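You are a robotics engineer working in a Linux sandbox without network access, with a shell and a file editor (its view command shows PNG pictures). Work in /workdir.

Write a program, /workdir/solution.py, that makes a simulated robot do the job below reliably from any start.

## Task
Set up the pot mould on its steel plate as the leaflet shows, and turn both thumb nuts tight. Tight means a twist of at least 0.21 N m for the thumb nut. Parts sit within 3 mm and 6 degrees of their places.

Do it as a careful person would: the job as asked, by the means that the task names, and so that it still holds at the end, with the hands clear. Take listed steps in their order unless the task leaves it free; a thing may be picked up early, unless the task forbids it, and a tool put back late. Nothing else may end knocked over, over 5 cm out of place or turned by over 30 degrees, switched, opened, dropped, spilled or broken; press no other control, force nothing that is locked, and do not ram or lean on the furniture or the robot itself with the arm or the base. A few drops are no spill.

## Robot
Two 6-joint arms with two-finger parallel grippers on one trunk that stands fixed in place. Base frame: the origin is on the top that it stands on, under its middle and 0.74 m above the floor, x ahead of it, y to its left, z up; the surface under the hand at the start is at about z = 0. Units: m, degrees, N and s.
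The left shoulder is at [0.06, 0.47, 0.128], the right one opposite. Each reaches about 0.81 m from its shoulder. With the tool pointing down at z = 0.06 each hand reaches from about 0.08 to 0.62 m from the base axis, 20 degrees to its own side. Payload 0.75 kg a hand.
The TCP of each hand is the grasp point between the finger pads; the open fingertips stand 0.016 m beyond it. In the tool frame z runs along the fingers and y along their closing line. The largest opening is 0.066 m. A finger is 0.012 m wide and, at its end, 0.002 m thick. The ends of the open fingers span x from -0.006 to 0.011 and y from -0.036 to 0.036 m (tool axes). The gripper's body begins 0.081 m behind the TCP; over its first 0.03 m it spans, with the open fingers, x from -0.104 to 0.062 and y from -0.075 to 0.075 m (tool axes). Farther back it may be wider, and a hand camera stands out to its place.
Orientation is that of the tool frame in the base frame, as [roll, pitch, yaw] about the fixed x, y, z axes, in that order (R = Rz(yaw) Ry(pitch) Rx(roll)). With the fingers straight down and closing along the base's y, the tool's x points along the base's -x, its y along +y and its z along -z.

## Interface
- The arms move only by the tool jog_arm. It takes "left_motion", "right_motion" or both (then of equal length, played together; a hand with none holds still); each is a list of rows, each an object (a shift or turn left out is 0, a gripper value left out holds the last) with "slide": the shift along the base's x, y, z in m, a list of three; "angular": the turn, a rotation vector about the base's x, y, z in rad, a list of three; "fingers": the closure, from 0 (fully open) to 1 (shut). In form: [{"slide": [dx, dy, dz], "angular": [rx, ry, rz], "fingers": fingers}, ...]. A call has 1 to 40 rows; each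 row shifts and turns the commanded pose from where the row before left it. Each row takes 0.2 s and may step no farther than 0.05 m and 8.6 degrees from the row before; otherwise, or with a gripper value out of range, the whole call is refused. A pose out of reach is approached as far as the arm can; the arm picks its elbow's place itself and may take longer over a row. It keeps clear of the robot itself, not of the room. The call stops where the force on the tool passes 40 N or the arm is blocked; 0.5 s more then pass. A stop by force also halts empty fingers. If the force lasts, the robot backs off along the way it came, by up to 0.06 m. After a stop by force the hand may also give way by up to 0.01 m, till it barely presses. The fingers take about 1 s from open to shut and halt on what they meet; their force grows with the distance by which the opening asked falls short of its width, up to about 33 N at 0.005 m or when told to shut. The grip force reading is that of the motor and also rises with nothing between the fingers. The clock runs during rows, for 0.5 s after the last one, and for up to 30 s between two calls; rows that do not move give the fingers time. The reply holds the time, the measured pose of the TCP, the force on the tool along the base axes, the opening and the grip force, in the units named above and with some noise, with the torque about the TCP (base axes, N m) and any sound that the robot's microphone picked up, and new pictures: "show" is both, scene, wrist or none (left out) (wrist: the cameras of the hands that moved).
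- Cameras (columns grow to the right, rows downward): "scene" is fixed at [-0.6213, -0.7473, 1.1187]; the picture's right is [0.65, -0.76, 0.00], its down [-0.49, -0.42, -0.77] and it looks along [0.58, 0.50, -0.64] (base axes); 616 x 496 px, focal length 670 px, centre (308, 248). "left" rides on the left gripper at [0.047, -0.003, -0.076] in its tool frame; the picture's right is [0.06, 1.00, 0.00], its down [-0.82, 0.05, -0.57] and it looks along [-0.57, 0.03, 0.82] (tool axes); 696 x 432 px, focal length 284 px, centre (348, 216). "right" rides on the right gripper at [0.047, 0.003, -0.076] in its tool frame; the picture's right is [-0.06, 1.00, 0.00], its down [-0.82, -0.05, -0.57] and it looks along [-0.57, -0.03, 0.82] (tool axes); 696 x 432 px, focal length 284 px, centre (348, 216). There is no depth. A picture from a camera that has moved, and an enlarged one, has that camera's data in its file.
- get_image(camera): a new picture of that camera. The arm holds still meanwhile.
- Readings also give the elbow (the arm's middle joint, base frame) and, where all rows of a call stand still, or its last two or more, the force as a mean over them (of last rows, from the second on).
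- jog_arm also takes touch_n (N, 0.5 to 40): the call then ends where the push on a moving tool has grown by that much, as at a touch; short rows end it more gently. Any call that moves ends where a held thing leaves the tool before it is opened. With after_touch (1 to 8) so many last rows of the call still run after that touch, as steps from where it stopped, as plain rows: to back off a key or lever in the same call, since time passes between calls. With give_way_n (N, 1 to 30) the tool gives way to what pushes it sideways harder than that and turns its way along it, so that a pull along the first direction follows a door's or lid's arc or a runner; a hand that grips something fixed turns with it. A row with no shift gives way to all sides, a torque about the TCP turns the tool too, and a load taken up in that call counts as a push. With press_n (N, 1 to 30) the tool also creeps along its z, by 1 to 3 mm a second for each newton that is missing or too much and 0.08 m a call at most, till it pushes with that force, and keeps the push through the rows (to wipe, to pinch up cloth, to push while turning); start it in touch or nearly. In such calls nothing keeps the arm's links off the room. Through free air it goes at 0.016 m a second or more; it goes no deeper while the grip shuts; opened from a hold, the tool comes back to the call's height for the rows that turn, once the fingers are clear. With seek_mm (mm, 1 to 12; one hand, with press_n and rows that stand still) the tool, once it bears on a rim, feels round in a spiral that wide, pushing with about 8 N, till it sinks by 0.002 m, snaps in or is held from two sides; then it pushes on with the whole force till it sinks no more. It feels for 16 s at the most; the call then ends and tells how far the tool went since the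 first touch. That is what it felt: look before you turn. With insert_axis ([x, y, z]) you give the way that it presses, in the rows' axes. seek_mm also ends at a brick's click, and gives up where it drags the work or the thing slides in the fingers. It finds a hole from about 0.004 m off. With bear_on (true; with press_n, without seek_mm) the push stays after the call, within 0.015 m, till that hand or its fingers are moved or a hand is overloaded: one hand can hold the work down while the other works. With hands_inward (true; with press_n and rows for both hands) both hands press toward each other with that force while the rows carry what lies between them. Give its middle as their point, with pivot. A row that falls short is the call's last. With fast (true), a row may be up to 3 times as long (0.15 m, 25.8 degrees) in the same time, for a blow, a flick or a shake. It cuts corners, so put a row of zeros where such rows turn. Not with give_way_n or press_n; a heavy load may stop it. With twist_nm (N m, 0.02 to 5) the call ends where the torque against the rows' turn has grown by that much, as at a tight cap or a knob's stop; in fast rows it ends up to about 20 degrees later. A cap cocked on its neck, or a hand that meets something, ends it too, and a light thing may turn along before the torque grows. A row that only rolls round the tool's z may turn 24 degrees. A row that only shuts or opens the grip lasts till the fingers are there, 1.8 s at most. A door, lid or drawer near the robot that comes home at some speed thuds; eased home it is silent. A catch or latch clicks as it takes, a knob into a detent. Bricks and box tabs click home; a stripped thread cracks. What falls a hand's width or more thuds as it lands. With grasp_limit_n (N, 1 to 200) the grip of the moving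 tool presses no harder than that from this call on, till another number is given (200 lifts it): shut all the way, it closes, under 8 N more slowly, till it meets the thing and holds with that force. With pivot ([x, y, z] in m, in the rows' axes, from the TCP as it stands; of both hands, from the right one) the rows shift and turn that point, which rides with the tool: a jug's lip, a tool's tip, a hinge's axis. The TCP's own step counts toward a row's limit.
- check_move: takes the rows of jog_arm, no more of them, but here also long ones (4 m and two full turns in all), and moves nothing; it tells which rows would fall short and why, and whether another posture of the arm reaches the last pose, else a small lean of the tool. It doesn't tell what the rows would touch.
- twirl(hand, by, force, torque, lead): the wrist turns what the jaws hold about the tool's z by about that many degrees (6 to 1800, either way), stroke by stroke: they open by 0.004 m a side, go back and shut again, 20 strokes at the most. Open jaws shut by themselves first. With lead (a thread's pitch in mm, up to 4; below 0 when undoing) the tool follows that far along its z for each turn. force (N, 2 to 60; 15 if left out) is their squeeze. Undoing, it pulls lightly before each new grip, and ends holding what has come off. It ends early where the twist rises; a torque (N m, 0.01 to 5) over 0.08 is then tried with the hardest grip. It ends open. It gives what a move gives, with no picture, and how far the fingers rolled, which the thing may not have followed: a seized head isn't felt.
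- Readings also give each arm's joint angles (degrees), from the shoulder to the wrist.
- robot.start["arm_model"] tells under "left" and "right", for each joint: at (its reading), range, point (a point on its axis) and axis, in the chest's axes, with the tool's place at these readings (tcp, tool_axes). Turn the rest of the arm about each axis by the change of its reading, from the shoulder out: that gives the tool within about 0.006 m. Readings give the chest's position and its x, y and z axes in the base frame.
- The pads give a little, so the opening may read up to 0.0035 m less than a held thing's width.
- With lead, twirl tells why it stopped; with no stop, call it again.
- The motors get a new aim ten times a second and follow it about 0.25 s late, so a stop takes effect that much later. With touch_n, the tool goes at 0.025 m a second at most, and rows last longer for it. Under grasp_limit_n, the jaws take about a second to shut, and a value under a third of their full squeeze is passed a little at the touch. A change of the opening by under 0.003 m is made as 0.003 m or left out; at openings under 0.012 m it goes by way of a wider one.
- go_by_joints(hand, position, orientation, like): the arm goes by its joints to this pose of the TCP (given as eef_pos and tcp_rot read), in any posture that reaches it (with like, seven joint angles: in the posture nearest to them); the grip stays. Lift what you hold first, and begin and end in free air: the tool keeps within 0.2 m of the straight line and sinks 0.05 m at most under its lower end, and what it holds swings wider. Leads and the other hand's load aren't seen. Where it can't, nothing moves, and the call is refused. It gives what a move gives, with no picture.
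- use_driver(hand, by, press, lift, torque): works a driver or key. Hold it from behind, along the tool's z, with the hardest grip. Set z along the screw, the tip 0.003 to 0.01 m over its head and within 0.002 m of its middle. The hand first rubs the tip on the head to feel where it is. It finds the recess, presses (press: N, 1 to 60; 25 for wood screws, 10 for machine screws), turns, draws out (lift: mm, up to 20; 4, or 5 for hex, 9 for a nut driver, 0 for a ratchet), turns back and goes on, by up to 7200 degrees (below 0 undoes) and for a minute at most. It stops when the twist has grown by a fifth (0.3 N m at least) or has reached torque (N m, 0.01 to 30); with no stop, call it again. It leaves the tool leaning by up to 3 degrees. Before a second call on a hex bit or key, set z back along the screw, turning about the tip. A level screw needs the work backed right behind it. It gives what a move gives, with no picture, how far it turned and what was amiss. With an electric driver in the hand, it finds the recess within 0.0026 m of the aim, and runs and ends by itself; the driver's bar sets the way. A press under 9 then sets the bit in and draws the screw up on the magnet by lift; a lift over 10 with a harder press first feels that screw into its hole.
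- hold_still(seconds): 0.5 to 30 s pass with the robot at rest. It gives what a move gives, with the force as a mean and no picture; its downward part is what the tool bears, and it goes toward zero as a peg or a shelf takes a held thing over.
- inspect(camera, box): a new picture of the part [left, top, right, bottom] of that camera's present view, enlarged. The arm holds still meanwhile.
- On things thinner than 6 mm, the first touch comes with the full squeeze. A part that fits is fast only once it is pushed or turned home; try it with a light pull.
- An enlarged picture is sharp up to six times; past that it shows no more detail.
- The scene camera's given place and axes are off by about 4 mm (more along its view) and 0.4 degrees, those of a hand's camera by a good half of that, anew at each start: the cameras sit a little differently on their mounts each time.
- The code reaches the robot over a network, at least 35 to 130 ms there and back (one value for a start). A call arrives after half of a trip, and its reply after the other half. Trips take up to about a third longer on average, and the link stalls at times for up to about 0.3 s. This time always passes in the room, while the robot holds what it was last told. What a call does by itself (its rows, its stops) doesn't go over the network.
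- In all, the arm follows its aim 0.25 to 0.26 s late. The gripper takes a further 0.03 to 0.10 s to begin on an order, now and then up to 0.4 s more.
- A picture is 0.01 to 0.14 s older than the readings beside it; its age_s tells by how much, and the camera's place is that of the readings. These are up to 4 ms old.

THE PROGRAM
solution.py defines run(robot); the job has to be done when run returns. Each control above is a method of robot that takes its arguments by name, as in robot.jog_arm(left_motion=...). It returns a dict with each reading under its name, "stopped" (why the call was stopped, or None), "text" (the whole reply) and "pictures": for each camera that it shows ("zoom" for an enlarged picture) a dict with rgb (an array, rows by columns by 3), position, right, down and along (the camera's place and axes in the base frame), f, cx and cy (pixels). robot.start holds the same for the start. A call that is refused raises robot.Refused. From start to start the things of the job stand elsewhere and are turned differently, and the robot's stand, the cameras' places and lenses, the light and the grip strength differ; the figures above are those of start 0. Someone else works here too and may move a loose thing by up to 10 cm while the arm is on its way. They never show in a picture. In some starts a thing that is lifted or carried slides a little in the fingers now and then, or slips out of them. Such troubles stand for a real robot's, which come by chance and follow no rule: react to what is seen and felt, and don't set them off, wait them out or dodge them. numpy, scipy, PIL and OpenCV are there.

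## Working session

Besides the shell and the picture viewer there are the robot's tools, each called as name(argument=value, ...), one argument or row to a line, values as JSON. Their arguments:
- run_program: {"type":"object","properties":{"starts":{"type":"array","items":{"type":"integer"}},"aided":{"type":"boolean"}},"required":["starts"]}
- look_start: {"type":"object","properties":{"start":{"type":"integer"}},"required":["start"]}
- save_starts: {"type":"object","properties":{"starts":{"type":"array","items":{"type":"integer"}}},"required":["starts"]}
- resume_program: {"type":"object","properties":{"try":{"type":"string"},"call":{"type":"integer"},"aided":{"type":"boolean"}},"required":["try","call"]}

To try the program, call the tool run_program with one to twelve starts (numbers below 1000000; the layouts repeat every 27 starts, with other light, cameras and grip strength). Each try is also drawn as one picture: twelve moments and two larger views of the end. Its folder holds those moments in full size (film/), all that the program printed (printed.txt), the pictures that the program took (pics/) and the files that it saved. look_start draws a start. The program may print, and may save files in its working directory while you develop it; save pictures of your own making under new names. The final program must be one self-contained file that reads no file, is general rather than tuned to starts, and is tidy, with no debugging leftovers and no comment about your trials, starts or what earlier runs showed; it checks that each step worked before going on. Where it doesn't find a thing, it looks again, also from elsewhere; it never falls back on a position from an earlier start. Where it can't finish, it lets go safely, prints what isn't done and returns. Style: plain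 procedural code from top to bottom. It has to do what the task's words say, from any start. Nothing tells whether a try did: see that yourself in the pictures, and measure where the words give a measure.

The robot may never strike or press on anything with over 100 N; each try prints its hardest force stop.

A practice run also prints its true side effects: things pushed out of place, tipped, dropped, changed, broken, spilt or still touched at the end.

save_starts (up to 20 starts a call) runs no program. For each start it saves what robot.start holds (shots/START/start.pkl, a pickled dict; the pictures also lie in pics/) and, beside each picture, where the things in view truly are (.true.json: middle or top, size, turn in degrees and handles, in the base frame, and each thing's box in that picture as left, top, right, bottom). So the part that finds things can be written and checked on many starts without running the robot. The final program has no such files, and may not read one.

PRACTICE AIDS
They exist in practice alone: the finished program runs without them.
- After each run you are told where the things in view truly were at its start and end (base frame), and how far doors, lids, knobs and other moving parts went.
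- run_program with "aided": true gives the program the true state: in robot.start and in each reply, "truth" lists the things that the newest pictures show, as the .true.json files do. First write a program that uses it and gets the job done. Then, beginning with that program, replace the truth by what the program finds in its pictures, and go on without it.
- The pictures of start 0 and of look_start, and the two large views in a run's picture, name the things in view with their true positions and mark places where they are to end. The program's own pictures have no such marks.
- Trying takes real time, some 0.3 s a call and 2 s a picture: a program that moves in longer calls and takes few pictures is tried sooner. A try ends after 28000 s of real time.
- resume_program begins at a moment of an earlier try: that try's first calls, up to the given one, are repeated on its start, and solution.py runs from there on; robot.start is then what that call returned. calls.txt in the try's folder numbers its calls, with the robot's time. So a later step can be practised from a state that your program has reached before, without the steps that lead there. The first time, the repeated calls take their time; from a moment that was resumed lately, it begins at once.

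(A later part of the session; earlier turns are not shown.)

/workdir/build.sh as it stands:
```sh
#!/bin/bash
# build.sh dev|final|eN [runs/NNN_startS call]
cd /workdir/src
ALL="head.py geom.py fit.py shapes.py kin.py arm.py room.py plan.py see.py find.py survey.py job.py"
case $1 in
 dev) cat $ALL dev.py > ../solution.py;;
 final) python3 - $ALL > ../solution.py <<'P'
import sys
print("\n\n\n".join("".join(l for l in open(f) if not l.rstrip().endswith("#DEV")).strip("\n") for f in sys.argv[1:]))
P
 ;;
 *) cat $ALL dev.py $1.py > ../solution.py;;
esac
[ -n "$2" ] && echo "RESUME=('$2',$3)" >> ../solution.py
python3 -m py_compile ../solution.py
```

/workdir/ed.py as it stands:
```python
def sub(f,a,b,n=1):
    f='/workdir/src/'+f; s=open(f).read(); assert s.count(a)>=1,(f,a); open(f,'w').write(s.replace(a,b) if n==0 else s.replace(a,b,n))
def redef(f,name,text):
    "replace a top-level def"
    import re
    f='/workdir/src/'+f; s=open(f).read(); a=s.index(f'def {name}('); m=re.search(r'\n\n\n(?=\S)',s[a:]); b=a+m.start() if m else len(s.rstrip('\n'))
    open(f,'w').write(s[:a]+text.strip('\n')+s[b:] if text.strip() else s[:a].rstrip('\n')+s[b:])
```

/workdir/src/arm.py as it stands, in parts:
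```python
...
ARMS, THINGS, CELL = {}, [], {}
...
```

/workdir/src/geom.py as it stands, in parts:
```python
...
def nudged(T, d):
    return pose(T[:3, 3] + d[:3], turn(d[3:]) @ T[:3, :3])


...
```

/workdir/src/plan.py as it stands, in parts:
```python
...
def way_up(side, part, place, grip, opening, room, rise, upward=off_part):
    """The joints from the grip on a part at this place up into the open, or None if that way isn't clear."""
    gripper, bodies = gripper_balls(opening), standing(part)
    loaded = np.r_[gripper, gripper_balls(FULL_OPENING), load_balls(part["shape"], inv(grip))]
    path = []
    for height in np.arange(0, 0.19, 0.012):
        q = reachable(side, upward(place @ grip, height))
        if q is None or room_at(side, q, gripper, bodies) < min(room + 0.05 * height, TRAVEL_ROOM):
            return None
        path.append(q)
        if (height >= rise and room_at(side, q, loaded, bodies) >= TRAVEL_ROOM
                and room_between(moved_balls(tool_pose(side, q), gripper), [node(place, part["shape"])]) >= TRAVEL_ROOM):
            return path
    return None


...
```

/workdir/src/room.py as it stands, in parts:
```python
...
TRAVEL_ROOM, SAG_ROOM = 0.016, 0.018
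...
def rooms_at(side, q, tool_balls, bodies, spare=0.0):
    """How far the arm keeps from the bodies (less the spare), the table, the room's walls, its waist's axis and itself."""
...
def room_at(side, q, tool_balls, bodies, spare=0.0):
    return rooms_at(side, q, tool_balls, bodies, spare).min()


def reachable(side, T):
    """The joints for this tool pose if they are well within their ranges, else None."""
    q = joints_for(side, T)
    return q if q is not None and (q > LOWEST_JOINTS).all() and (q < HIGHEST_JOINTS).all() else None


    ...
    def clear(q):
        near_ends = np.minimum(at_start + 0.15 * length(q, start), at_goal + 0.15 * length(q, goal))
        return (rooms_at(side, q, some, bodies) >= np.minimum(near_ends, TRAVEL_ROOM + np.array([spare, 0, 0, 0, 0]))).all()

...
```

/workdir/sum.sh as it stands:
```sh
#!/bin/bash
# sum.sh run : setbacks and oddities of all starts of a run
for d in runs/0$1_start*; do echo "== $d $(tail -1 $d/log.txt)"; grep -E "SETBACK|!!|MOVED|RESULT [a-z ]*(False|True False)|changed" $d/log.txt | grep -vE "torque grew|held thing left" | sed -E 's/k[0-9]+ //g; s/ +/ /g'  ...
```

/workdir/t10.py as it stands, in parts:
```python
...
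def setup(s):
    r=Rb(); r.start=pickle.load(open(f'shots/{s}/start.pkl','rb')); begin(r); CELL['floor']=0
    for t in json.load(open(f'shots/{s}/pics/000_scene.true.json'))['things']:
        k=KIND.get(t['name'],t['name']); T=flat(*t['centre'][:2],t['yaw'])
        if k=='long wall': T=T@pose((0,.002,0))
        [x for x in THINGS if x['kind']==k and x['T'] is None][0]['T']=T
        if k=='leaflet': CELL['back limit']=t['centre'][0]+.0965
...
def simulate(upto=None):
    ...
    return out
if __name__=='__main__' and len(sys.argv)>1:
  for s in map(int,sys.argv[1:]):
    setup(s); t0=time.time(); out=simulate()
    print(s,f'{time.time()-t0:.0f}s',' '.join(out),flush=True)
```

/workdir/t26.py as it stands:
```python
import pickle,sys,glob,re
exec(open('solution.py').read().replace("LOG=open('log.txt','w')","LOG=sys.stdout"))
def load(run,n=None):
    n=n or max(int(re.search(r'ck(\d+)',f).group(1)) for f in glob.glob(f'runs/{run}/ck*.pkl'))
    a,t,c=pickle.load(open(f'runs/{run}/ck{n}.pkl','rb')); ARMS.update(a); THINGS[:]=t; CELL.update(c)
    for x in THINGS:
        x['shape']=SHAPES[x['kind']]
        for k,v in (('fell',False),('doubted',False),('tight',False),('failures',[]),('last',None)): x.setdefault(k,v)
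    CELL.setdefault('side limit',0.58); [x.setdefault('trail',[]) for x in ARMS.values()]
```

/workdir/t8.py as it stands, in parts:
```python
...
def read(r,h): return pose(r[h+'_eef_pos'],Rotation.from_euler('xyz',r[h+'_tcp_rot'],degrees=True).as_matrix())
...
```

run_program(
  starts=[140,5060,5020,5032,152,127,130,5055],
)

```text
start 140: the program ran to its end; ended at 2106 s after 1014 calls; force stops 0; side effects: none; picture: runs/053_start140/film.png
truly, at the start (base frame, m): mould plate middle [0.366, -0.086, 0.051], turned -79.0 degrees; mould core middle [0.175, -0.252, 0.023], turned 80.0 degrees; long wall middle [0.069, 0.177, 0.031], turned -100.0 degrees; end wall middle [0.235, 0.285, 0.031], turned -107.0 degrees; long wall middle [0.162, 0.214, 0.031], turned -78.0 degrees; end wall middle [0.348, 0.136, 0.031], turned -69.0 degrees; collar middle [0.459, -0.399, 0.006], turned 106.0 degrees; clamp bar middle [0.158, -0.041, 0.007], turned -112.0 degrees; drain pin middle [0.386, 0.364, 0.03], turned 97.0 degrees; thumb nut middle [0.437, 0.158, 0.009], turned -103.0 degrees; thumb nut middle [0.227, 0.142, 0.009], turned -102.0 degrees; pin holder middle [0.418, 0.305, 0.011], turned -90.0 degrees; leaflet middle [0.594, 0.25, 0.133], turned -90.0 degrees
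truly, at the end (base frame, m): mould plate middle [0.366, -0.085, 0.051], turned -79.0 degrees; mould core middle [0.366, -0.085, 0.033], turned 101.0 degrees; long wall middle [0.318, -0.094, 0.041], turned -79.0 degrees; end wall middle [0.353, -0.02, 0.041], turned -169.0 degrees; long wall middle [0.413, -0.076, 0.041], turned 101.0 degrees; end wall middle [0.377, -0.15, 0.041], turned -169.0 degrees; collar middle [0.366, -0.085, 0.046], turned 101.0 degrees; clamp bar middle [0.367, -0.086, 0.079], turned -79.0 degrees; drain pin middle [0.362, -0.06, 0.074], turned -83.0 degrees; drain pin middle [0.372, -0.111, 0.074], turned 48.0 degrees; thumb nut middle [0.345, 0.021, 0.095], turned -146.0 degrees; thumb nut middle [0.386, -0.191, 0.095], turned -160.0 degrees; pin holder middle [0.418, 0.305, 0.011], turned -90.0 degrees; leaflet middle [0.594, 0.25, 0.133], turned -90.0 degrees
The mould is set up and both nuts are tight.

start 5060: the program ran to its end; ended at 1937 s after 932 calls; force stops 0; side effects: none; picture: runs/053_start5060/film.png
truly, at the start (base frame, m): mould plate middle [0.277, 0.006, 0.051], turned -92.0 degrees; mould core middle [0.021, -0.242, 0.023], turned 112.0 degrees; long wall middle [0.049, 0.252, 0.031], turned 159.0 degrees; end wall middle [0.267, 0.332, 0.031], turned -105.0 degrees; long wall middle [0.193, 0.291, 0.031], turned -87.0 degrees; end wall middle [0.395, 0.102, 0.031], turned -87.0 degrees; collar middle [0.437, -0.304, 0.006], turned -173.0 degrees; clamp bar middle [0.146, -0.018, 0.007], turned -97.0 degrees; drain pin middle [0.264, 0.2, 0.03], turned 138.0 degrees; drain pin middle [0.443, -0.04, 0.03], turned 81.0 degrees; thumb nut middle [0.373, 0.206, 0.009], turned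 -10.0 degrees; thumb nut middle [0.494, -0.067, 0.009], turned -25.0 degrees; leaflet middle [0.541, 0.234, 0.133], turned -90.0 degrees; pin holder middle [0.368, 0.355, 0.011], turned -90.0 degrees
truly, at the end (base frame, m): mould plate middle [0.277, 0.006, 0.051], turned -92.0 degrees; mould core middle [0.277, 0.007, 0.033], turned 88.0 degrees; long wall middle [0.229, 0.009, 0.041], turned -92.0 degrees; end wall middle [0.279, 0.072, 0.041], turned 178.0 degrees; long wall middle [0.325, 0.005, 0.041], turned 88.0 degrees; end wall middle [0.275, -0.059, 0.041], turned -2.0 degrees; collar middle [0.277, 0.007, 0.046], turned -92.0 degrees; clamp bar middle [0.277, 0.007, 0.079], turned -92.0 degrees; drain pin middle [0.279, 0.033, 0.074], turned 144.0 degrees; drain pin middle [0.276, -0.019, 0.074], turned 94.0 degrees; thumb nut middle [0.281, 0.114, 0.095], turned -85.0 degrees; thumb nut middle [0.273, -0.102, 0.095], turned -21.0 degrees; pin holder middle [0.368, 0.355, 0.011], turned -90.0 degrees; leaflet middle [0.541, 0.234, 0.133], turned -90.0 degrees
The mould is set up and both nuts are tight.

start 5020: the program ran to its end; ended at 1708 s after 803 calls; force stops 0; side effects: none; picture: runs/053_start5020/film.png
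truly, at the start (base frame, m): mould plate middle [0.288, 0.0, 0.051], turned -90.0 degrees; mould core middle [0.165, -0.259, 0.023], turned -120.0 degrees; long wall middle [0.006, 0.223, 0.031], turned 33.0 degrees; end wall middle [0.309, 0.25, 0.031], turned -84.0 degrees; long wall middle [0.398, 0.205, 0.031], turned 94.0 degrees; end wall middle [0.255, 0.212, 0.031], turned -102.0 degrees; collar middle [0.365, -0.318, 0.006], turned 89.0 degrees; clamp bar middle [0.153, -0.03, 0.007], turned 85.0 degrees; drain pin middle [0.315, 0.426, 0.03], turned 152.0 degrees; drain pin middle [0.191, 0.258, 0.03], turned -92.0 degrees; thumb nut middle [0.162, 0.183, 0.009], turned -166.0 degrees; thumb nut middle [0.427, 0.013, 0.009], turned 48.0 degrees; pin holder middle [0.368, 0.355, 0.011], turned -90.0 degrees; leaflet middle [0.544, 0.3, 0.133], turned -90.0 degrees
truly, at the end (base frame, m): mould plate middle [0.288, 0.0, 0.051], turned -90.0 degrees; mould core middle [0.288, 0.001, 0.033], turned -90.0 degrees; long wall middle [0.241, 0.001, 0.041], turned -90.0 degrees; end wall middle [0.288, 0.067, 0.041], turned 0.0 degrees; long wall middle [0.336, 0.001, 0.041], turned 90.0 degrees; end wall middle [0.289, -0.065, 0.041], turned 0.0 degrees; collar middle [0.289, 0.001, 0.046], turned 90.0 degrees; clamp bar middle [0.288, 0.001, 0.079], turned 90.0 degrees; drain pin middle [0.288, 0.026, 0.074], turned 105.0 degrees; drain pin middle [0.288, -0.026, 0.074], turned -27.0 degrees; thumb nut middle [0.288, 0.108, 0.095], turned -158.0 degrees; thumb nut middle [0.288, -0.108, 0.095], turned 24.0 degrees; pin holder middle [0.368, 0.355, 0.011], turned -90.0 degrees; leaflet middle [0.544, 0.3, 0.133], turned -90.0 degrees
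The mould is set up and both nuts are tight.

start 5032: the program ran to its end; ended at 1776 s after 835 calls; force stops 0; side effects: none; picture: runs/053_start5032/film.png
truly, at the start (base frame, m): mould plate middle [0.343, -0.048, 0.051], turned -78.0 degrees; mould core middle [0.125, -0.183, 0.023], turned -1.0 degrees; long wall middle [0.217, 0.275, 0.031], turned -92.0 degrees; end wall middle [0.297, 0.309, 0.031], turned -96.0 degrees; long wall middle [0.124, 0.139, 0.031], turned -4.0 degrees; end wall middle [0.447, 0.16, 0.031], turned -88.0 degrees; collar middle [0.414, -0.339, 0.006], turned 104.0 degrees; clamp bar middle [0.208, -0.05, 0.007], turned -90.0 degrees; drain pin middle [0.355, 0.441, 0.03], turned 163.0 degrees; drain pin middle [0.115, 0.259, 0.03], turned 125.0 degrees; thumb nut middle [0.321, 0.192, 0.009], turned 69.0 degrees; thumb nut middle [0.515, 0.005, 0.009], turned 82.0 degrees; pin holder middle [0.418, 0.305, 0.011], turned -90.0 degrees; leaflet middle [0.594, 0.25, 0.133], turned -90.0 degrees
truly, at the end (base frame, m): mould plate middle [0.343, -0.048, 0.051], turned -78.0 degrees; mould core middle [0.343, -0.048, 0.033], turned -78.0 degrees; long wall middle [0.39, -0.038, 0.041], turned 102.0 degrees; end wall middle [0.329, 0.017, 0.041], turned -169.0 degrees; long wall middle [0.296, -0.057, 0.041], turned -78.0 degrees; end wall middle [0.355, -0.112, 0.041], turned -169.0 degrees; collar middle [0.343, -0.048, 0.046], turned 101.0 degrees; clamp bar middle [0.343, -0.047, 0.079], turned -78.0 degrees; drain pin middle [0.338, -0.022, 0.074], turned 98.0 degrees; drain pin middle [0.349, -0.073, 0.074], turned 29.0 degrees; thumb nut middle [0.321, 0.058, 0.095], turned 37.0 degrees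; thumb nut middle [0.365, -0.154, 0.095], turned 36.0 degrees; pin holder middle [0.418, 0.305, 0.011], turned -90.0 degrees; leaflet middle [0.594, 0.25, 0.133], turned -90.0 degrees
The mould is set up and both nuts are tight.

start 152: the program ran to its end; ended at 1658 s after 786 calls; force stops 0; side effects: none; picture: runs/053_start152/film.png
truly, at the start (base frame, m): mould plate middle [0.243, -0.007, 0.051], turned 86.0 degrees; mould core middle [0.232, -0.244, 0.023], turned -116.0 degrees; long wall middle [0.048, 0.29, 0.031], turned 164.0 degrees; end wall middle [0.157, 0.247, 0.031], turned -105.0 degrees; long wall middle [0.241, 0.271, 0.031], turned -87.0 degrees; end wall middle [0.297, 0.263, 0.031], turned -113.0 degrees; collar middle [0.451, -0.287, 0.006], turned 54.0 degrees; clamp bar middle [0.035, -0.198, 0.007], turned -83.0 degrees; drain pin middle [0.359, 0.129, 0.03], turned -160.0 degrees; drain pin middle [0.372, 0.234, 0.03], turned 21.0 degrees; thumb nut middle [0.189, 0.412, 0.009], turned 164.0 degrees; thumb nut middle [0.484, 0.005, 0.009], turned -152.0 degrees; leaflet middle [0.54, 0.276, 0.133], turned -92.0 degrees; pin holder middle [0.368, 0.355, 0.011], turned -90.0 degrees
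truly, at the end (base frame, m): mould plate middle [0.243, -0.007, 0.051], turned 86.0 degrees; mould core middle [0.243, -0.007, 0.033], turned -94.0 degrees; long wall middle [0.291, -0.01, 0.041], turned 86.0 degrees; end wall middle [0.239, -0.073, 0.041], turned 176.0 degrees; long wall middle [0.195, -0.004, 0.041], turned -94.0 degrees; end wall middle [0.247, 0.059, 0.041], turned 176.0 degrees; collar middle [0.243, -0.007, 0.046], turned 86.0 degrees; clamp bar middle [0.243, -0.007, 0.079], turned -94.0 degrees; drain pin middle [0.246, 0.019, 0.074], turned -169.0 degrees; drain pin middle [0.241, -0.033, 0.074], turned -4.0 degrees; thumb nut middle [0.25, 0.101, 0.095], turned 154.0 degrees; thumb nut middle [0.236, -0.115, 0.095], turned -159.0 degrees; pin holder middle [0.368, 0.355, 0.011], turned -90.0 degrees; leaflet middle [0.54, 0.276, 0.133], turned -92.0 degrees
The mould is set up and both nuts are tight.

start 127: the program ran to its end; ended at 1720 s after 823 calls; force stops 0; side effects: none; picture: runs/053_start127/film.png
truly, at the start (base frame, m): mould plate middle [0.392, -0.015, 0.051], turned -98.0 degrees; mould core middle [0.188, -0.272, 0.023], turned -62.0 degrees; long wall middle [0.132, 0.169, 0.031], turned -6.0 degrees; end wall middle [0.423, 0.27, 0.031], turned -89.0 degrees; long wall middle [0.271, 0.298, 0.031], turned 72.0 degrees; end wall middle [0.364, 0.259, 0.031], turned -60.0 degrees; collar middle [0.429, -0.366, 0.006], turned 101.0 degrees; clamp bar middle [0.248, -0.001, 0.007], turned -93.0 degrees; drain pin middle [0.384, 0.335, 0.03], turned -5.0 degrees; drain pin middle [0.234, 0.429, 0.03], turned -86.0 degrees; thumb nut middle [0.376, 0.384, 0.009], turned 145.0 degrees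; thumb nut middle [0.565, -0.07, 0.009], turned 70.0 degrees; pin holder middle [0.468, 0.355, 0.011], turned -90.0 degrees; leaflet middle [0.619, 0.371, 0.133], turned -94.0 degrees
truly, at the end (base frame, m): mould plate middle [0.392, -0.015, 0.051], turned -98.0 degrees; mould core middle [0.392, -0.015, 0.033], turned -99.0 degrees; long wall middle [0.344, -0.009, 0.041], turned -98.0 degrees; end wall middle [0.382, -0.081, 0.041], turned 172.0 degrees; long wall middle [0.44, -0.023, 0.041], turned 82.0 degrees; end wall middle [0.401, 0.05, 0.041], turned -8.0 degrees; collar middle [0.392, -0.016, 0.046], turned 82.0 degrees; clamp bar middle [0.391, -0.016, 0.079], turned -98.0 degrees; drain pin middle [0.396, 0.011, 0.074], turned -42.0 degrees; drain pin middle [0.388, -0.041, 0.074], turned -43.0 degrees; thumb nut middle [0.408, 0.092, 0.095], turned 102.0 degrees; thumb nut middle [0.377, -0.122, 0.095], turned 62.0 degrees; pin holder middle [0.468, 0.355, 0.011], turned -90.0 degrees; leaflet middle [0.619, 0.371, 0.133], turned -94.0 degrees
The mould is set up and both nuts are tight.

start 130: the program ran to its end; ended at 2206 s after 1060 calls; force stops 0; side effects: none; picture: runs/053_start130/film.png
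truly, at the start (base frame, m): mould plate middle [0.28, -0.019, 0.051], turned -87.0 degrees; mould core middle [0.058, -0.196, 0.023], turned 59.0 degrees; long wall middle [0.309, 0.297, 0.031], turned 91.0 degrees; end wall middle [0.243, 0.297, 0.031], turned -103.0 degrees; long wall middle [0.078, 0.304, 0.031], turned -19.0 degrees; end wall middle [0.201, 0.187, 0.031], turned -97.0 degrees; collar middle [0.408, -0.275, 0.006], turned -96.0 degrees; clamp bar middle [0.118, 0.0, 0.007], turned -71.0 degrees; drain pin middle [0.066, 0.225, 0.03], turned 98.0 degrees; drain pin middle [0.415, 0.339, 0.03], turned 154.0 degrees; thumb nut middle [0.346, 0.158, 0.009], turned -24.0 degrees; thumb nut middle [0.464, -0.087, 0.009], turned 49.0 degrees; leaflet middle [0.544, 0.3, 0.133], turned -90.0 degrees; pin holder middle [0.368, 0.355, 0.011], turned -90.0 degrees
truly, at the end (base frame, m): mould plate middle [0.28, -0.019, 0.051], turned -87.0 degrees; mould core middle [0.28, -0.019, 0.033], turned 92.0 degrees; long wall middle [0.328, -0.017, 0.041], turned 93.0 degrees; end wall middle [0.276, 0.047, 0.041], turned -178.0 degrees; long wall middle [0.231, -0.021, 0.041], turned -87.0 degrees; end wall middle [0.282, -0.085, 0.041], turned -177.0 degrees; collar middle [0.28, -0.019, 0.046], turned -87.0 degrees; clamp bar middle [0.28, -0.02, 0.079], turned -88.0 degrees; drain pin middle [0.28, -0.045, 0.074], turned -166.0 degrees; drain pin middle [0.279, 0.007, 0.074], turned 107.0 degrees; thumb nut middle [0.275, 0.089, 0.095], turned -65.0 degrees; thumb nut middle [0.285, -0.127, 0.095], turned 27.0 degrees; pin holder middle [0.368, 0.355, 0.011], turned -90.0 degrees; leaflet middle [0.544, 0.3, 0.133], turned -90.0 degrees
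The mould is set up and both nuts are tight.

start 5055: the program ran to its end; ended at 1903 s after 893 calls; force stops 0; side effects: none; picture: runs/053_start5055/film.png
truly, at the start (base frame, m): mould plate middle [0.327, -0.029, 0.051], turned -92.0 degrees; mould core middle [0.522, -0.107, 0.023], turned 130.0 degrees; long wall middle [0.129, 0.272, 0.031], turned -6.0 degrees; end wall middle [0.318, 0.278, 0.031], turned -81.0 degrees; long wall middle [0.143, 0.158, 0.031], turned -125.0 degrees; end wall middle [0.311, 0.165, 0.031], turned -97.0 degrees; collar middle [0.41, -0.305, 0.006], turned 133.0 degrees; clamp bar middle [0.201, -0.061, 0.007], turned -95.0 degrees; drain pin middle [0.417, 0.205, 0.03], turned 148.0 degrees; drain pin middle [0.353, 0.171, 0.03], turned 81.0 degrees; thumb nut middle [0.265, 0.386, 0.009], turned 5.0 degrees; thumb nut middle [0.419, 0.154, 0.009], turned 64.0 degrees; pin holder middle [0.418, 0.305, 0.011], turned -90.0 degrees; leaflet middle [0.591, 0.244, 0.133], turned -91.0 degrees
truly, at the end (base frame, m): mould plate middle [0.327, -0.029, 0.051], turned -92.0 degrees; mould core middle [0.327, -0.028, 0.033], turned 87.0 degrees; long wall middle [0.375, -0.031, 0.041], turned 88.0 degrees; end wall middle [0.329, 0.037, 0.041], turned -2.0 degrees; long wall middle [0.279, -0.027, 0.041], turned -92.0 degrees; end wall middle [0.324, -0.095, 0.041], turned 178.0 degrees; collar middle [0.327, -0.029, 0.046], turned 88.0 degrees; clamp bar middle [0.328, -0.029, 0.079], turned -92.0 degrees; drain pin middle [0.329, -0.002, 0.074], turned 129.0 degrees; drain pin middle [0.326, -0.055, 0.074], turned 76.0 degrees; thumb nut middle [0.323, -0.137, 0.095], turned 22.0 degrees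; thumb nut middle [0.331, 0.079, 0.095], turned 22.0 degrees; pin holder middle [0.418, 0.305, 0.011], turned -90.0 degrees; leaflet middle [0.591, 0.244, 0.133], turned -91.0 degrees
The mould is set up and both nuts are tight.
```

```bash
cd /workdir; ./sum.sh 53 | cut -c1-200 | head -50; cp -r src src_bak8; cat > t54.py <<'P'
exec(open('t10.py').read().split("if __name__")[0])
seed=int(sys.argv[1]); rng=np.random.default_rng(seed)
for rep in range(int(sys.argv[2])):
  for s in range(27):
    setup(s); common=rng.normal(size=2)*0.004
    for t in THINGS:
        if t['T'] is not None: t['T']=nudged(t['T'],np.r_[common+rng.normal(size=2)*0.002,0,0,0,rng.normal()*0.02])
    t0=time.time()
    try: out=simulate()
    except Exception as e: out=['Fail '+repr(e)]
    print(s,(common*1e3).round(),f'{time.time()-t0:.0f}s',' '.join(out),flush=True)
P
(timeout 560 python3 t54.py 1 4 > o1.txt 2>&1 &) ; timeout 560 python3 t54.py 2 4 > o2.txt 2>&1; cat o1.txt o2.txt | wc -l; cat o1.txt o2.txt | grep -E "NONE|Error|Fail|/1[0-9]\." | cut -c1-250
```

```text
== runs/053_start127 [1720] END real 1150 cpu 170
== runs/053_start130 [2206] END real 1474 cpu 263
[179] SETBACK the core has slipped out of the fingers
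[407] SETBACK the long wall has slipped out of the fingers
[566] RESULT long wall True False 0.4 -3.4 2.7 / -0.5 -0.0 0.1 
[617] changed -0.0 1.4 8.2 / -2.8 -0.0 -0.5 True
[622] changed -0.0 2.6 8.3 / -4.0 -0.0 -0.5 True
[817] MOVED pin -1.256040747058657 2.799719959200674
[1279] changed -0.1 1.2 -2.0 / -5.4 0.3 -0.2 True
[1296] changed -0.1 1.1 -1.8 / -5.3 0.3 -0.2 True
[1309] changed -0.2 1.8 -2.8 / -9.1 -0.2 -0.4 True
[1319] changed -0.2 1.9 -2.5 / -9.3 -0.1 -0.4 True
== runs/053_start140 [2106] END real 1401 cpu 225
[346] changed 2.9 -15.8 3.0 / 6.6 1.2 -0.0 True
[359] changed 2.9 -16.3 3.3 / 6.5 1.2 -0.0 True
[382] changed 2.9 -16.3 3.3 / 6.5 1.2 -0.0 True
[386] changed 2.9 -16.3 3.3 / 6.5 1.2 -0.0 True
[755] changed 2.2 0.4 7.9 / 0.6 -3.4 0.2 True
[770] changed 2.3 0.3 8.0 / 0.6 -3.3 0.0 True
[1008] changed -2.1 2.3 7.4 / -1.6 -0.9 -0.0 True
[1036] changed -2.3 2.5 7.7 / -1.6 -0.9 -0.0 True
[1072] changed -2.0 2.4 7.6 / -1.6 -0.7 -0.0 True
== runs/053_start152 [1658] END real 1091 cpu 160
== runs/053_start5020 [1708] END real 1142 cpu 170
== runs/053_start5032 [1776] END real 1180 cpu 170
== runs/053_start5055 [1903] END real 1238 cpu 182
== runs/053_start5060 [1937] END real 1313 cpu 204
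[766] changed 0.3 -0.8 1.5 / 5.5 -2.4 0.3 True
[784] changed 0.2 -0.7 1.5 / 5.0 -2.4 0.4 True
[794] changed 0.2 -0.7 1.5 / 5.0 -2.5 0.4 True
[809] changed -0.0 -1.0 1.2 / 7.7 -4.0 0.8 True
[840] changed -0.1 -1.2 1.3 / 7.6 -4.0 0.9 True
[853] changed -0.4 -1.6 0.7 / 11.5 -6.4 1.2 True
[881] changed -0.4 -1.6 0.7 / 11.3 -6.3 1.3 True
[894] changed -0.4 -1.6 0.7 / 11.3 -6.3 1.5 True
215
17 [-5. -2.] 13s cor:r0/0.0 lon:l0/0.1 lon:l28/4.9@68 end:l0/0.2 end:l28/1.8 col:r0/0.1@83z12w8 bar:r0/0.1 pin:l0/0.0 pin:l10/0.2 nut:r28/1.3 Tr0:330 nut:NONE
```

```bash
cd /workdir; python3 - <<'P'
from ed import *
sub('plan.py','''    path = []
    for height in np.arange(0, 0.19, 0.012):
        q = reachable(side, upward(place @ grip, height))
        if q is None or room_at(side, q, gripper, bodies) < min(room + 0.05 * height, TRAVEL_ROOM):''','''    path, leeway = [], (0, 0, 0, 0, 0.008 * (room < 0))
    for height in np.arange(0, 0.19, 0.012):
        q = reachable(side, upward(place @ grip, height))
        if q is None or (rooms_at(side, q, gripper, bodies) + leeway).min() < min(room + 0.05 * height, TRAVEL_ROOM):''')
sub('plan.py','''or None if that way isn't clear."""''','''or None if that way isn't clear.

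    With room below 0 the hand may graze things, and it is left to the robot to keep clear of itself."""''')
P
./build.sh dev
```

```text
(no output)
```

run_program(
  starts=[128,129,131,132,133,134,137,138],
)

```text
start 128: the program ran to its end; ended at 2822 s after 1547 calls; force stops 2, the hardest at 40 N; side effects: none; picture: runs/054_start128/film.png
truly, at the start (base frame, m): mould plate middle [0.478, -0.096, 0.051], turned 3.0 degrees; mould core middle [0.094, -0.182, 0.023], turned 87.0 degrees; long wall middle [0.216, 0.22, 0.031], turned -90.0 degrees; end wall middle [0.366, 0.214, 0.031], turned -92.0 degrees; long wall middle [0.121, 0.136, 0.031], turned -78.0 degrees; end wall middle [0.416, 0.072, 0.031], turned -122.0 degrees; collar middle [0.385, -0.371, 0.006], turned -34.0 degrees; clamp bar middle [0.212, 0.004, 0.007], turned -85.0 degrees; drain pin middle [0.416, 0.211, 0.03], turned 138.0 degrees; drain pin middle [0.219, 0.346, 0.03], turned -147.0 degrees; thumb nut middle [0.309, 0.031, 0.009], turned -113.0 degrees; thumb nut middle [0.295, 0.159, 0.009], turned 8.0 degrees; pin holder middle [0.418, 0.305, 0.011], turned -90.0 degrees; leaflet middle [0.595, 0.25, 0.133], turned -92.0 degrees
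truly, at the end (base frame, m): mould plate middle [0.48, -0.095, 0.051], turned 4.0 degrees; mould core middle [0.48, -0.094, 0.033], turned 4.0 degrees; long wall middle [0.482, -0.143, 0.041], turned 4.0 degrees; end wall middle [0.545, -0.091, 0.041], turned -86.0 degrees; long wall middle [0.476, -0.047, 0.041], turned -176.0 degrees; end wall middle [0.413, -0.098, 0.041], turned -87.0 degrees; collar middle [0.478, -0.095, 0.046], turned 4.0 degrees; clamp bar middle [0.48, -0.094, 0.079], turned -176.0 degrees; drain pin middle [0.506, -0.092, 0.074], turned 26.0 degrees; drain pin middle [0.454, -0.096, 0.074], turned 102.0 degrees; thumb nut middle [0.372, -0.101, 0.095], turned -153.0 degrees; thumb nut middle [0.587, -0.088, 0.095], turned -97.0 degrees; pin holder middle [0.418, 0.305, 0.011], turned -90.0 degrees; leaflet middle [0.595, 0.25, 0.133], turned -92.0 degrees
The mould is set up and both nuts are tight.

start 129: the program ran to its end; ended at 1627 s after 805 calls; force stops 0; side effects: none; picture: runs/054_start129/film.png
truly, at the start (base frame, m): mould plate middle [0.338, -0.05, 0.051], turned -90.0 degrees; mould core middle [0.172, -0.207, 0.023], turned 125.0 degrees; long wall middle [0.175, 0.266, 0.031], turned -18.0 degrees; end wall middle [0.285, 0.287, 0.031], turned -87.0 degrees; long wall middle [0.352, 0.439, 0.031], turned -101.0 degrees; end wall middle [0.321, 0.155, 0.031], turned -97.0 degrees; collar middle [0.482, -0.336, 0.006], turned 8.0 degrees; clamp bar middle [0.17, 0.019, 0.007], turned -82.0 degrees; drain pin middle [0.262, 0.154, 0.03], turned -72.0 degrees; drain pin middle [0.406, 0.132, 0.03], turned 134.0 degrees; thumb nut middle [0.454, 0.2, 0.009], turned 93.0 degrees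; thumb nut middle [0.465, -0.156, 0.009], turned -64.0 degrees; pin holder middle [0.418, 0.305, 0.011], turned -90.0 degrees; leaflet middle [0.602, 0.242, 0.133], turned -90.0 degrees
truly, at the end (base frame, m): mould plate middle [0.338, -0.05, 0.051], turned -90.0 degrees; mould core middle [0.338, -0.049, 0.033], turned 90.0 degrees; long wall middle [0.386, -0.05, 0.041], turned 90.0 degrees; end wall middle [0.338, 0.016, 0.041], turned 180.0 degrees; long wall middle [0.29, -0.049, 0.041], turned -90.0 degrees; end wall middle [0.338, -0.116, 0.041], turned -180.0 degrees; collar middle [0.338, -0.05, 0.046], turned -90.0 degrees; clamp bar middle [0.339, -0.05, 0.079], turned -90.0 degrees; drain pin middle [0.339, -0.023, 0.074], turned -76.0 degrees; drain pin middle [0.339, -0.075, 0.074], turned 130.0 degrees; thumb nut middle [0.338, 0.058, 0.095], turned 70.0 degrees; thumb nut middle [0.338, -0.158, 0.095], turned -67.0 degrees; pin holder middle [0.418, 0.305, 0.011], turned -90.0 degrees; leaflet middle [0.602, 0.242, 0.133], turned -90.0 degrees
The mould is set up and both nuts are tight.

start 131: the program ran to its end; ended at 1845 s after 870 calls; force stops 0; side effects: none; picture: runs/054_start131/film.png
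truly, at the start (base frame, m): mould plate middle [0.306, -0.01, 0.051], turned -112.0 degrees; mould core middle [0.027, -0.143, 0.023], turned -72.0 degrees; long wall middle [0.271, 0.477, 0.031], turned -155.0 degrees; end wall middle [0.289, 0.372, 0.031], turned -99.0 degrees; long wall middle [0.231, 0.304, 0.031], turned 99.0 degrees; end wall middle [0.406, 0.221, 0.031], turned -96.0 degrees; collar middle [0.324, -0.361, 0.006], turned -120.0 degrees; clamp bar middle [0.136, 0.092, 0.007], turned 98.0 degrees; drain pin middle [0.055, 0.263, 0.03], turned -97.0 degrees; drain pin middle [0.417, 0.355, 0.03], turned -71.0 degrees; thumb nut middle [0.315, 0.266, 0.009], turned -62.0 degrees; thumb nut middle [0.307, 0.188, 0.009], turned -174.0 degrees; pin holder middle [0.368, 0.355, 0.011], turned -90.0 degrees; leaflet middle [0.544, 0.3, 0.133], turned -90.0 degrees
truly, at the end (base frame, m): mould plate middle [0.306, -0.01, 0.051], turned -112.0 degrees; mould core middle [0.306, -0.01, 0.033], turned -112.0 degrees; long wall middle [0.262, 0.008, 0.041], turned -112.0 degrees; end wall middle [0.331, 0.052, 0.041], turned 158.0 degrees; long wall middle [0.351, -0.028, 0.041], turned 68.0 degrees; end wall middle [0.282, -0.071, 0.041], turned 158.0 degrees; collar middle [0.306, -0.009, 0.046], turned -112.0 degrees; clamp bar middle [0.307, -0.01, 0.079], turned 68.0 degrees; drain pin middle [0.297, -0.034, 0.074], turned 12.0 degrees; drain pin middle [0.316, 0.014, 0.074], turned -126.0 degrees; thumb nut middle [0.346, 0.09, 0.095], turned -89.0 degrees; thumb nut middle [0.265, -0.11, 0.095], turned 133.0 degrees; pin holder middle [0.368, 0.355, 0.011], turned -90.0 degrees; leaflet middle [0.544, 0.3, 0.133], turned -90.0 degrees
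The mould is set up and both nuts are tight.

start 132: the program ran to its end; ended at 1737 s after 867 calls; force stops 0; side effects: none; picture: runs/054_start132/film.png
truly, at the start (base frame, m): mould plate middle [0.388, -0.025, 0.051], turned -90.0 degrees; mould core middle [0.217, -0.23, 0.023], turned -133.0 degrees; long wall middle [0.114, 0.331, 0.031], turned -156.0 degrees; end wall middle [0.416, 0.262, 0.031], turned -95.0 degrees; long wall middle [0.249, 0.279, 0.031], turned -74.0 degrees; end wall middle [0.469, 0.209, 0.031], turned -99.0 degrees; collar middle [0.528, -0.305, 0.006], turned -125.0 degrees; clamp bar middle [0.259, 0.032, 0.007], turned 82.0 degrees; drain pin middle [0.34, 0.246, 0.03], turned -107.0 degrees; drain pin middle [0.508, 0.059, 0.03], turned -7.0 degrees; thumb nut middle [0.417, 0.464, 0.009], turned -156.0 degrees; thumb nut middle [0.513, -0.074, 0.009], turned -130.0 degrees; pin holder middle [0.468, 0.355, 0.011], turned -90.0 degrees; leaflet middle [0.651, 0.274, 0.133], turned -90.0 degrees
truly, at the end (base frame, m): mould plate middle [0.389, -0.024, 0.051], turned -90.0 degrees; mould core middle [0.389, -0.024, 0.033], turned -90.0 degrees; long wall middle [0.437, -0.025, 0.041], turned 90.0 degrees; end wall middle [0.389, -0.09, 0.041], turned 179.0 degrees; long wall middle [0.341, -0.024, 0.041], turned -91.0 degrees; end wall middle [0.389, 0.042, 0.041], turned 179.0 degrees; collar middle [0.389, -0.024, 0.046], turned -91.0 degrees; clamp bar middle [0.39, -0.025, 0.079], turned 90.0 degrees; drain pin middle [0.389, 0.002, 0.074], turned -116.0 degrees; drain pin middle [0.389, -0.05, 0.074], turned -19.0 degrees; thumb nut middle [0.39, 0.084, 0.095], turned 158.0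 degrees; thumb nut middle [0.388, -0.132, 0.095], turned -158.0 degrees; pin holder middle [0.468, 0.355, 0.011], turned -90.0 degrees; leaflet middle [0.651, 0.274, 0.133], turned -90.0 degrees
The mould is set up and both nuts are tight.

start 133: the program ran to its end; ended at 1673 s after 790 calls; force stops 0; side effects: none; picture: runs/054_start133/film.png
truly, at the start (base frame, m): mould plate middle [0.288, 0.0, 0.051], turned -90.0 degrees; mould core middle [0.165, -0.259, 0.023], turned -120.0 degrees; long wall middle [0.006, 0.223, 0.031], turned 33.0 degrees; end wall middle [0.309, 0.25, 0.031], turned -84.0 degrees; long wall middle [0.398, 0.205, 0.031], turned 94.0 degrees; end wall middle [0.255, 0.212, 0.031], turned -102.0 degrees; collar middle [0.365, -0.318, 0.006], turned 89.0 degrees; clamp bar middle [0.153, -0.03, 0.007], turned 85.0 degrees; drain pin middle [0.315, 0.426, 0.03], turned 152.0 degrees; drain pin middle [0.191, 0.258, 0.03], turned -92.0 degrees; thumb nut middle [0.162, 0.183, 0.009], turned -166.0 degrees; thumb nut middle [0.427, 0.013, 0.009], turned 48.0 degrees; leaflet middle [0.544, 0.3, 0.133], turned -90.0 degrees; pin holder middle [0.368, 0.355, 0.011], turned -90.0 degrees
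truly, at the end (base frame, m): mould plate middle [0.288, 0.0, 0.051], turned -90.0 degrees; mould core middle [0.288, 0.0, 0.033], turned -90.0 degrees; long wall middle [0.24, 0.001, 0.041], turned -90.0 degrees; end wall middle [0.288, 0.066, 0.041], turned 0.0 degrees; long wall middle [0.336, 0.0, 0.041], turned 90.0 degrees; end wall middle [0.288, -0.065, 0.041], turned 0.0 degrees; collar middle [0.288, 0.0, 0.046], turned 90.0 degrees; clamp bar middle [0.289, 0.0, 0.079], turned 90.0 degrees; drain pin middle [0.289, 0.026, 0.074], turned 95.0 degrees; drain pin middle [0.289, -0.026, 0.074], turned -8.0 degrees; thumb nut middle [0.288, 0.108, 0.095], turned -156.0 degrees; thumb nut middle [0.288, -0.108, 0.095], turned 27.0 degrees; pin holder middle [0.368, 0.355, 0.011], turned -90.0 degrees; leaflet middle [0.544, 0.3, 0.133], turned -90.0 degrees
The mould is set up and both nuts are tight.

start 134: the program ran to its end; ended at 1737 s after 842 calls; force stops 0; side effects: none; picture: runs/054_start134/film.png
truly, at the start (base frame, m): mould plate middle [0.324, -0.057, 0.051], turned -90.0 degrees; mould core middle [0.175, -0.301, 0.023], turned 39.0 degrees; long wall middle [0.079, 0.185, 0.031], turned 89.0 degrees; end wall middle [0.446, 0.178, 0.031], turned -107.0 degrees; long wall middle [0.259, 0.169, 0.031], turned -101.0 degrees; end wall middle [0.372, 0.177, 0.031], turned -113.0 degrees; collar middle [0.446, -0.333, 0.006], turned 100.0 degrees; clamp bar middle [0.172, 0.004, 0.007], turned -85.0 degrees; drain pin middle [0.477, -0.026, 0.03], turned -76.0 degrees; drain pin middle [0.162, 0.314, 0.03], turned 51.0 degrees; thumb nut middle [0.524, -0.006, 0.009], turned -83.0 degrees; thumb nut middle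 [0.269, 0.309, 0.009], turned -3.0 degrees; pin holder middle [0.418, 0.305, 0.011], turned -90.0 degrees; leaflet middle [0.585, 0.314, 0.133], turned -90.0 degrees
truly, at the end (base frame, m): mould plate middle [0.324, -0.057, 0.051], turned -90.0 degrees; mould core middle [0.324, -0.057, 0.033], turned 90.0 degrees; long wall middle [0.371, -0.056, 0.041], turned 90.0 degrees; end wall middle [0.323, -0.122, 0.041], turned 180.0 degrees; long wall middle [0.276, -0.056, 0.041], turned -90.0 degrees; end wall middle [0.324, 0.01, 0.041], turned 180.0 degrees; collar middle [0.324, -0.057, 0.046], turned 90.0 degrees; clamp bar middle [0.324, -0.057, 0.079], turned -90.0 degrees; drain pin middle [0.324, -0.031, 0.074], turned -66.0 degrees; drain pin middle [0.323, -0.083, 0.074], turned 150.0 degrees; thumb nut middle [0.323, -0.165, 0.095], turned -111.0 degrees; thumb nut middle [0.325, 0.051, 0.095], turned -67.0 degrees; pin holder middle [0.418, 0.305, 0.011], turned -90.0 degrees; leaflet middle [0.585, 0.314, 0.133], turned -90.0 degrees
The mould is set up and both nuts are tight.

start 137: the program ran to its end; ended at 2173 s after 1013 calls; force stops 3, the hardest at 40 N; side effects: none; picture: runs/054_start137/film.png
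truly, at the start (base frame, m): mould plate middle [0.301, -0.048, 0.051], turned -12.0 degrees; mould core middle [0.016, -0.145, 0.023], turned -101.0 degrees; long wall middle [0.128, 0.236, 0.031], turned -86.0 degrees; end wall middle [0.25, 0.327, 0.031], turned -113.0 degrees; long wall middle [0.188, 0.285, 0.031], turned -94.0 degrees; end wall middle [0.307, 0.17, 0.031], turned -65.0 degrees; collar middle [0.342, -0.278, 0.006], turned 0.0 degrees; clamp bar middle [0.094, 0.001, 0.007], turned -91.0 degrees; drain pin middle [0.282, 0.449, 0.03], turned 83.0 degrees; drain pin middle [0.076, 0.258, 0.03], turned -101.0 degrees; thumb nut middle [0.152, 0.103, 0.009], turned -162.0 degrees; thumb nut middle [-0.048, 0.211, 0.009], turned 172.0 degrees; leaflet middle [0.467, 0.371, 0.133], turned -94.0 degrees; pin holder middle [0.318, 0.355, 0.011], turned -90.0 degrees
truly, at the end (base frame, m): mould plate middle [0.297, -0.052, 0.051], turned -12.0 degrees; mould core middle [0.296, -0.052, 0.033], turned 168.0 degrees; long wall middle [0.307, -0.005, 0.041], turned 168.0 degrees; end wall middle [0.361, -0.066, 0.041], turned -102.0 degrees; long wall middle [0.286, -0.098, 0.041], turned -12.0 degrees; end wall middle [0.232, -0.038, 0.041], turned -103.0 degrees; collar middle [0.296, -0.052, 0.046], turned -12.0 degrees; clamp bar middle [0.296, -0.052, 0.079], turned -13.0 degrees; drain pin middle [0.271, -0.047, 0.074], turned 30.0 degrees; drain pin middle [0.321, -0.058, 0.074], turned 40.0 degrees; thumb nut middle [0.402, -0.075, 0.095], turned 147.0 degrees; thumb nut middle [0.191, -0.029, 0.095], turned -169.0 degrees; leaflet middle [0.467, 0.371, 0.133], turned -94.0 degrees; pin holder middle [0.318, 0.355, 0.011], turned -90.0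 degrees
The mould is set up and both nuts are tight.

start 138: the program ran to its end; ended at 1779 s after 895 calls; force stops 0; side effects: none; picture: runs/054_start138/film.png
truly, at the start (base frame, m): mould plate middle [0.275, 0.006, 0.051], turned -86.0 degrees; mould core middle [0.074, -0.18, 0.023], turned 0.0 degrees; long wall middle [0.408, 0.211, 0.031], turned 85.0 degrees; end wall middle [0.167, 0.278, 0.031], turned -111.0 degrees; long wall middle [0.108, 0.214, 0.031], turned -99.0 degrees; end wall middle [0.306, 0.223, 0.031], turned -102.0 degrees; collar middle [0.321, -0.247, 0.006], turned -179.0 degrees; clamp bar middle [0.131, -0.006, 0.007], turned -79.0 degrees; drain pin middle [0.226, 0.279, 0.03], turned -133.0 degrees; drain pin middle [0.189, 0.193, 0.03], turned 173.0 degrees; thumb nut middle [0.441, -0.027, 0.009], turned 12.0 degrees; thumb nut middle [0.356, 0.262, 0.009], turned 75.0 degrees; pin holder middle [0.368, 0.355, 0.011], turned -90.0 degrees; leaflet middle [0.547, 0.297, 0.133], turned -89.0 degrees
truly, at the end (base frame, m): mould plate middle [0.275, 0.006, 0.051], turned -86.0 degrees; mould core middle [0.275, 0.006, 0.033], turned 93.0 degrees; long wall middle [0.323, 0.009, 0.041], turned 94.0 degrees; end wall middle [0.279, -0.06, 0.041], turned -177.0 degrees; long wall middle [0.227, 0.003, 0.041], turned -86.0 degrees; end wall middle [0.27, 0.071, 0.041], turned -177.0 degrees; collar middle [0.275, 0.005, 0.046], turned 94.0 degrees; clamp bar middle [0.275, 0.006, 0.079], turned -87.0 degrees; drain pin middle [0.274, 0.032, 0.074], turned -156.0 degrees; drain pin middle [0.276, -0.02, 0.074], turned 161.0 degrees; thumb nut middle [0.282, -0.102, 0.095], turned -17.0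 degrees; thumb nut middle [0.268, 0.114, 0.095], turned 28.0 degrees; pin holder middle [0.368, 0.355, 0.011], turned -90.0 degrees; leaflet middle [0.547, 0.297, 0.133], turned -89.0 degrees
The mould is set up and both nuts are tight.
```

```bash
cd /workdir; ./sum.sh 54 | cut -c1-200 | grep -v changed | head -40; grep -h '!!' runs/054_start128/log.txt runs/054_start137/log.txt | cut -c1-330 | head -20
```

```text
== runs/054_start128 [2822] END real 1592 cpu 227
[902] RESULT pin True False 1.9 -3.1 -0.0 / 0.0 0.0 2.3 
[1783] !! right 11 ['stopped in row 11 (right hand): the force on the tool passed its limit at 40 N (the readings are from after t
[2683] !! right 11 ['stopped in row 9 (right hand): the force on the tool passed its limit at 40 N (the readings are from after th
== runs/054_start129 [1626] END real 1059 cpu 175
== runs/054_start131 [1844] END real 1138 cpu 178
== runs/054_start132 [1737] END real 1074 cpu 166
== runs/054_start133 [1673] END real 1035 cpu 154
== runs/054_start134 [1737] END real 1086 cpu 157
== runs/054_start137 [2173] END real 1327 cpu 208
== runs/054_start138 [1779] END real 1114 cpu 174
[125] SETBACK the core has slipped out of the fingers
[1409]   !! right 65 ['stopped in row 18 (right hand): the torque grew by the amount asked; the commanded pose is now the measured one'] [49.9, 23.5, 0.0, 80.0, 1.2, 72.3, 131.0]
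[1783]   !! right 11 ['stopped in row 11 (right hand): the force on the tool passed its limit at 40 N (the readings are from after the stop); the commanded pose is now the measured one'] [42.2, 43.2, 0.0, 52.2, -23.4, 57.3, 49.5]
[2683]   !! right 11 ['stopped in row 9 (right hand): the force on the tool passed its limit at 40 N (the readings are from after the stop); the commanded pose is now the measured one'] [41.5, 41.4, 0.0, 56.9, -22.1, 51.6, 44.5]
[2767]   !! right 11 ['stopped in row 10 (right hand): the torque grew by the amount asked; the commanded pose is now the measured one'] [41.9, 41.6, 0.0, 56.5, -24.4, 51.7, 46.6]
[852]   !! left 28 ['stopped in row 5 (left hand): the force on the tool passed its limit at 40 N (the readings are from after the stop); the commanded pose is now the measured one'] [89.3, 22.2, 0.0, 89.4, -52.7, 65.4, 92.7]
[856]   !! left 67 ['stopped in row 8 (left hand): the force on the tool passed its limit at 40 N (the readings are from after the stop); the commanded pose is now the measured one'] [89.0, 19.9, 0.0, 93.0, -54.6, 62.5, 94.5]
[860]   !! left 66 ['stopped in row 8 (left hand): the force on the tool passed its limit at 40 N (the readings are from after the stop); the commanded pose is now the measured one'] [88.8, 18.0, 0.0, 96.5, -57.5, 59.2, 96.3]
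[868]   !! left 27 ['stopped in row 5 (left hand): the held thing left the tool; the commanded pose is now the measured one'] [88.3, 7.9, 0.0, 100.0, -64.3, 54.6, 98.3]
[1631]   !! right 65 ['stopped in row 3 (right hand): the torque grew by the amount asked; the commanded pose is now the measured one'] [71.8, 22.1, 0.0, 82.6, 4.1, 75.3, -147.8]
[2111]   !! right 65 ['stopped in row 21 (right hand): the torque grew by the amount asked; the commanded pose is now the measured one'] [47.5, 35.6, 0.0, 59.1, 4.5, 85.7, 143.7]
```

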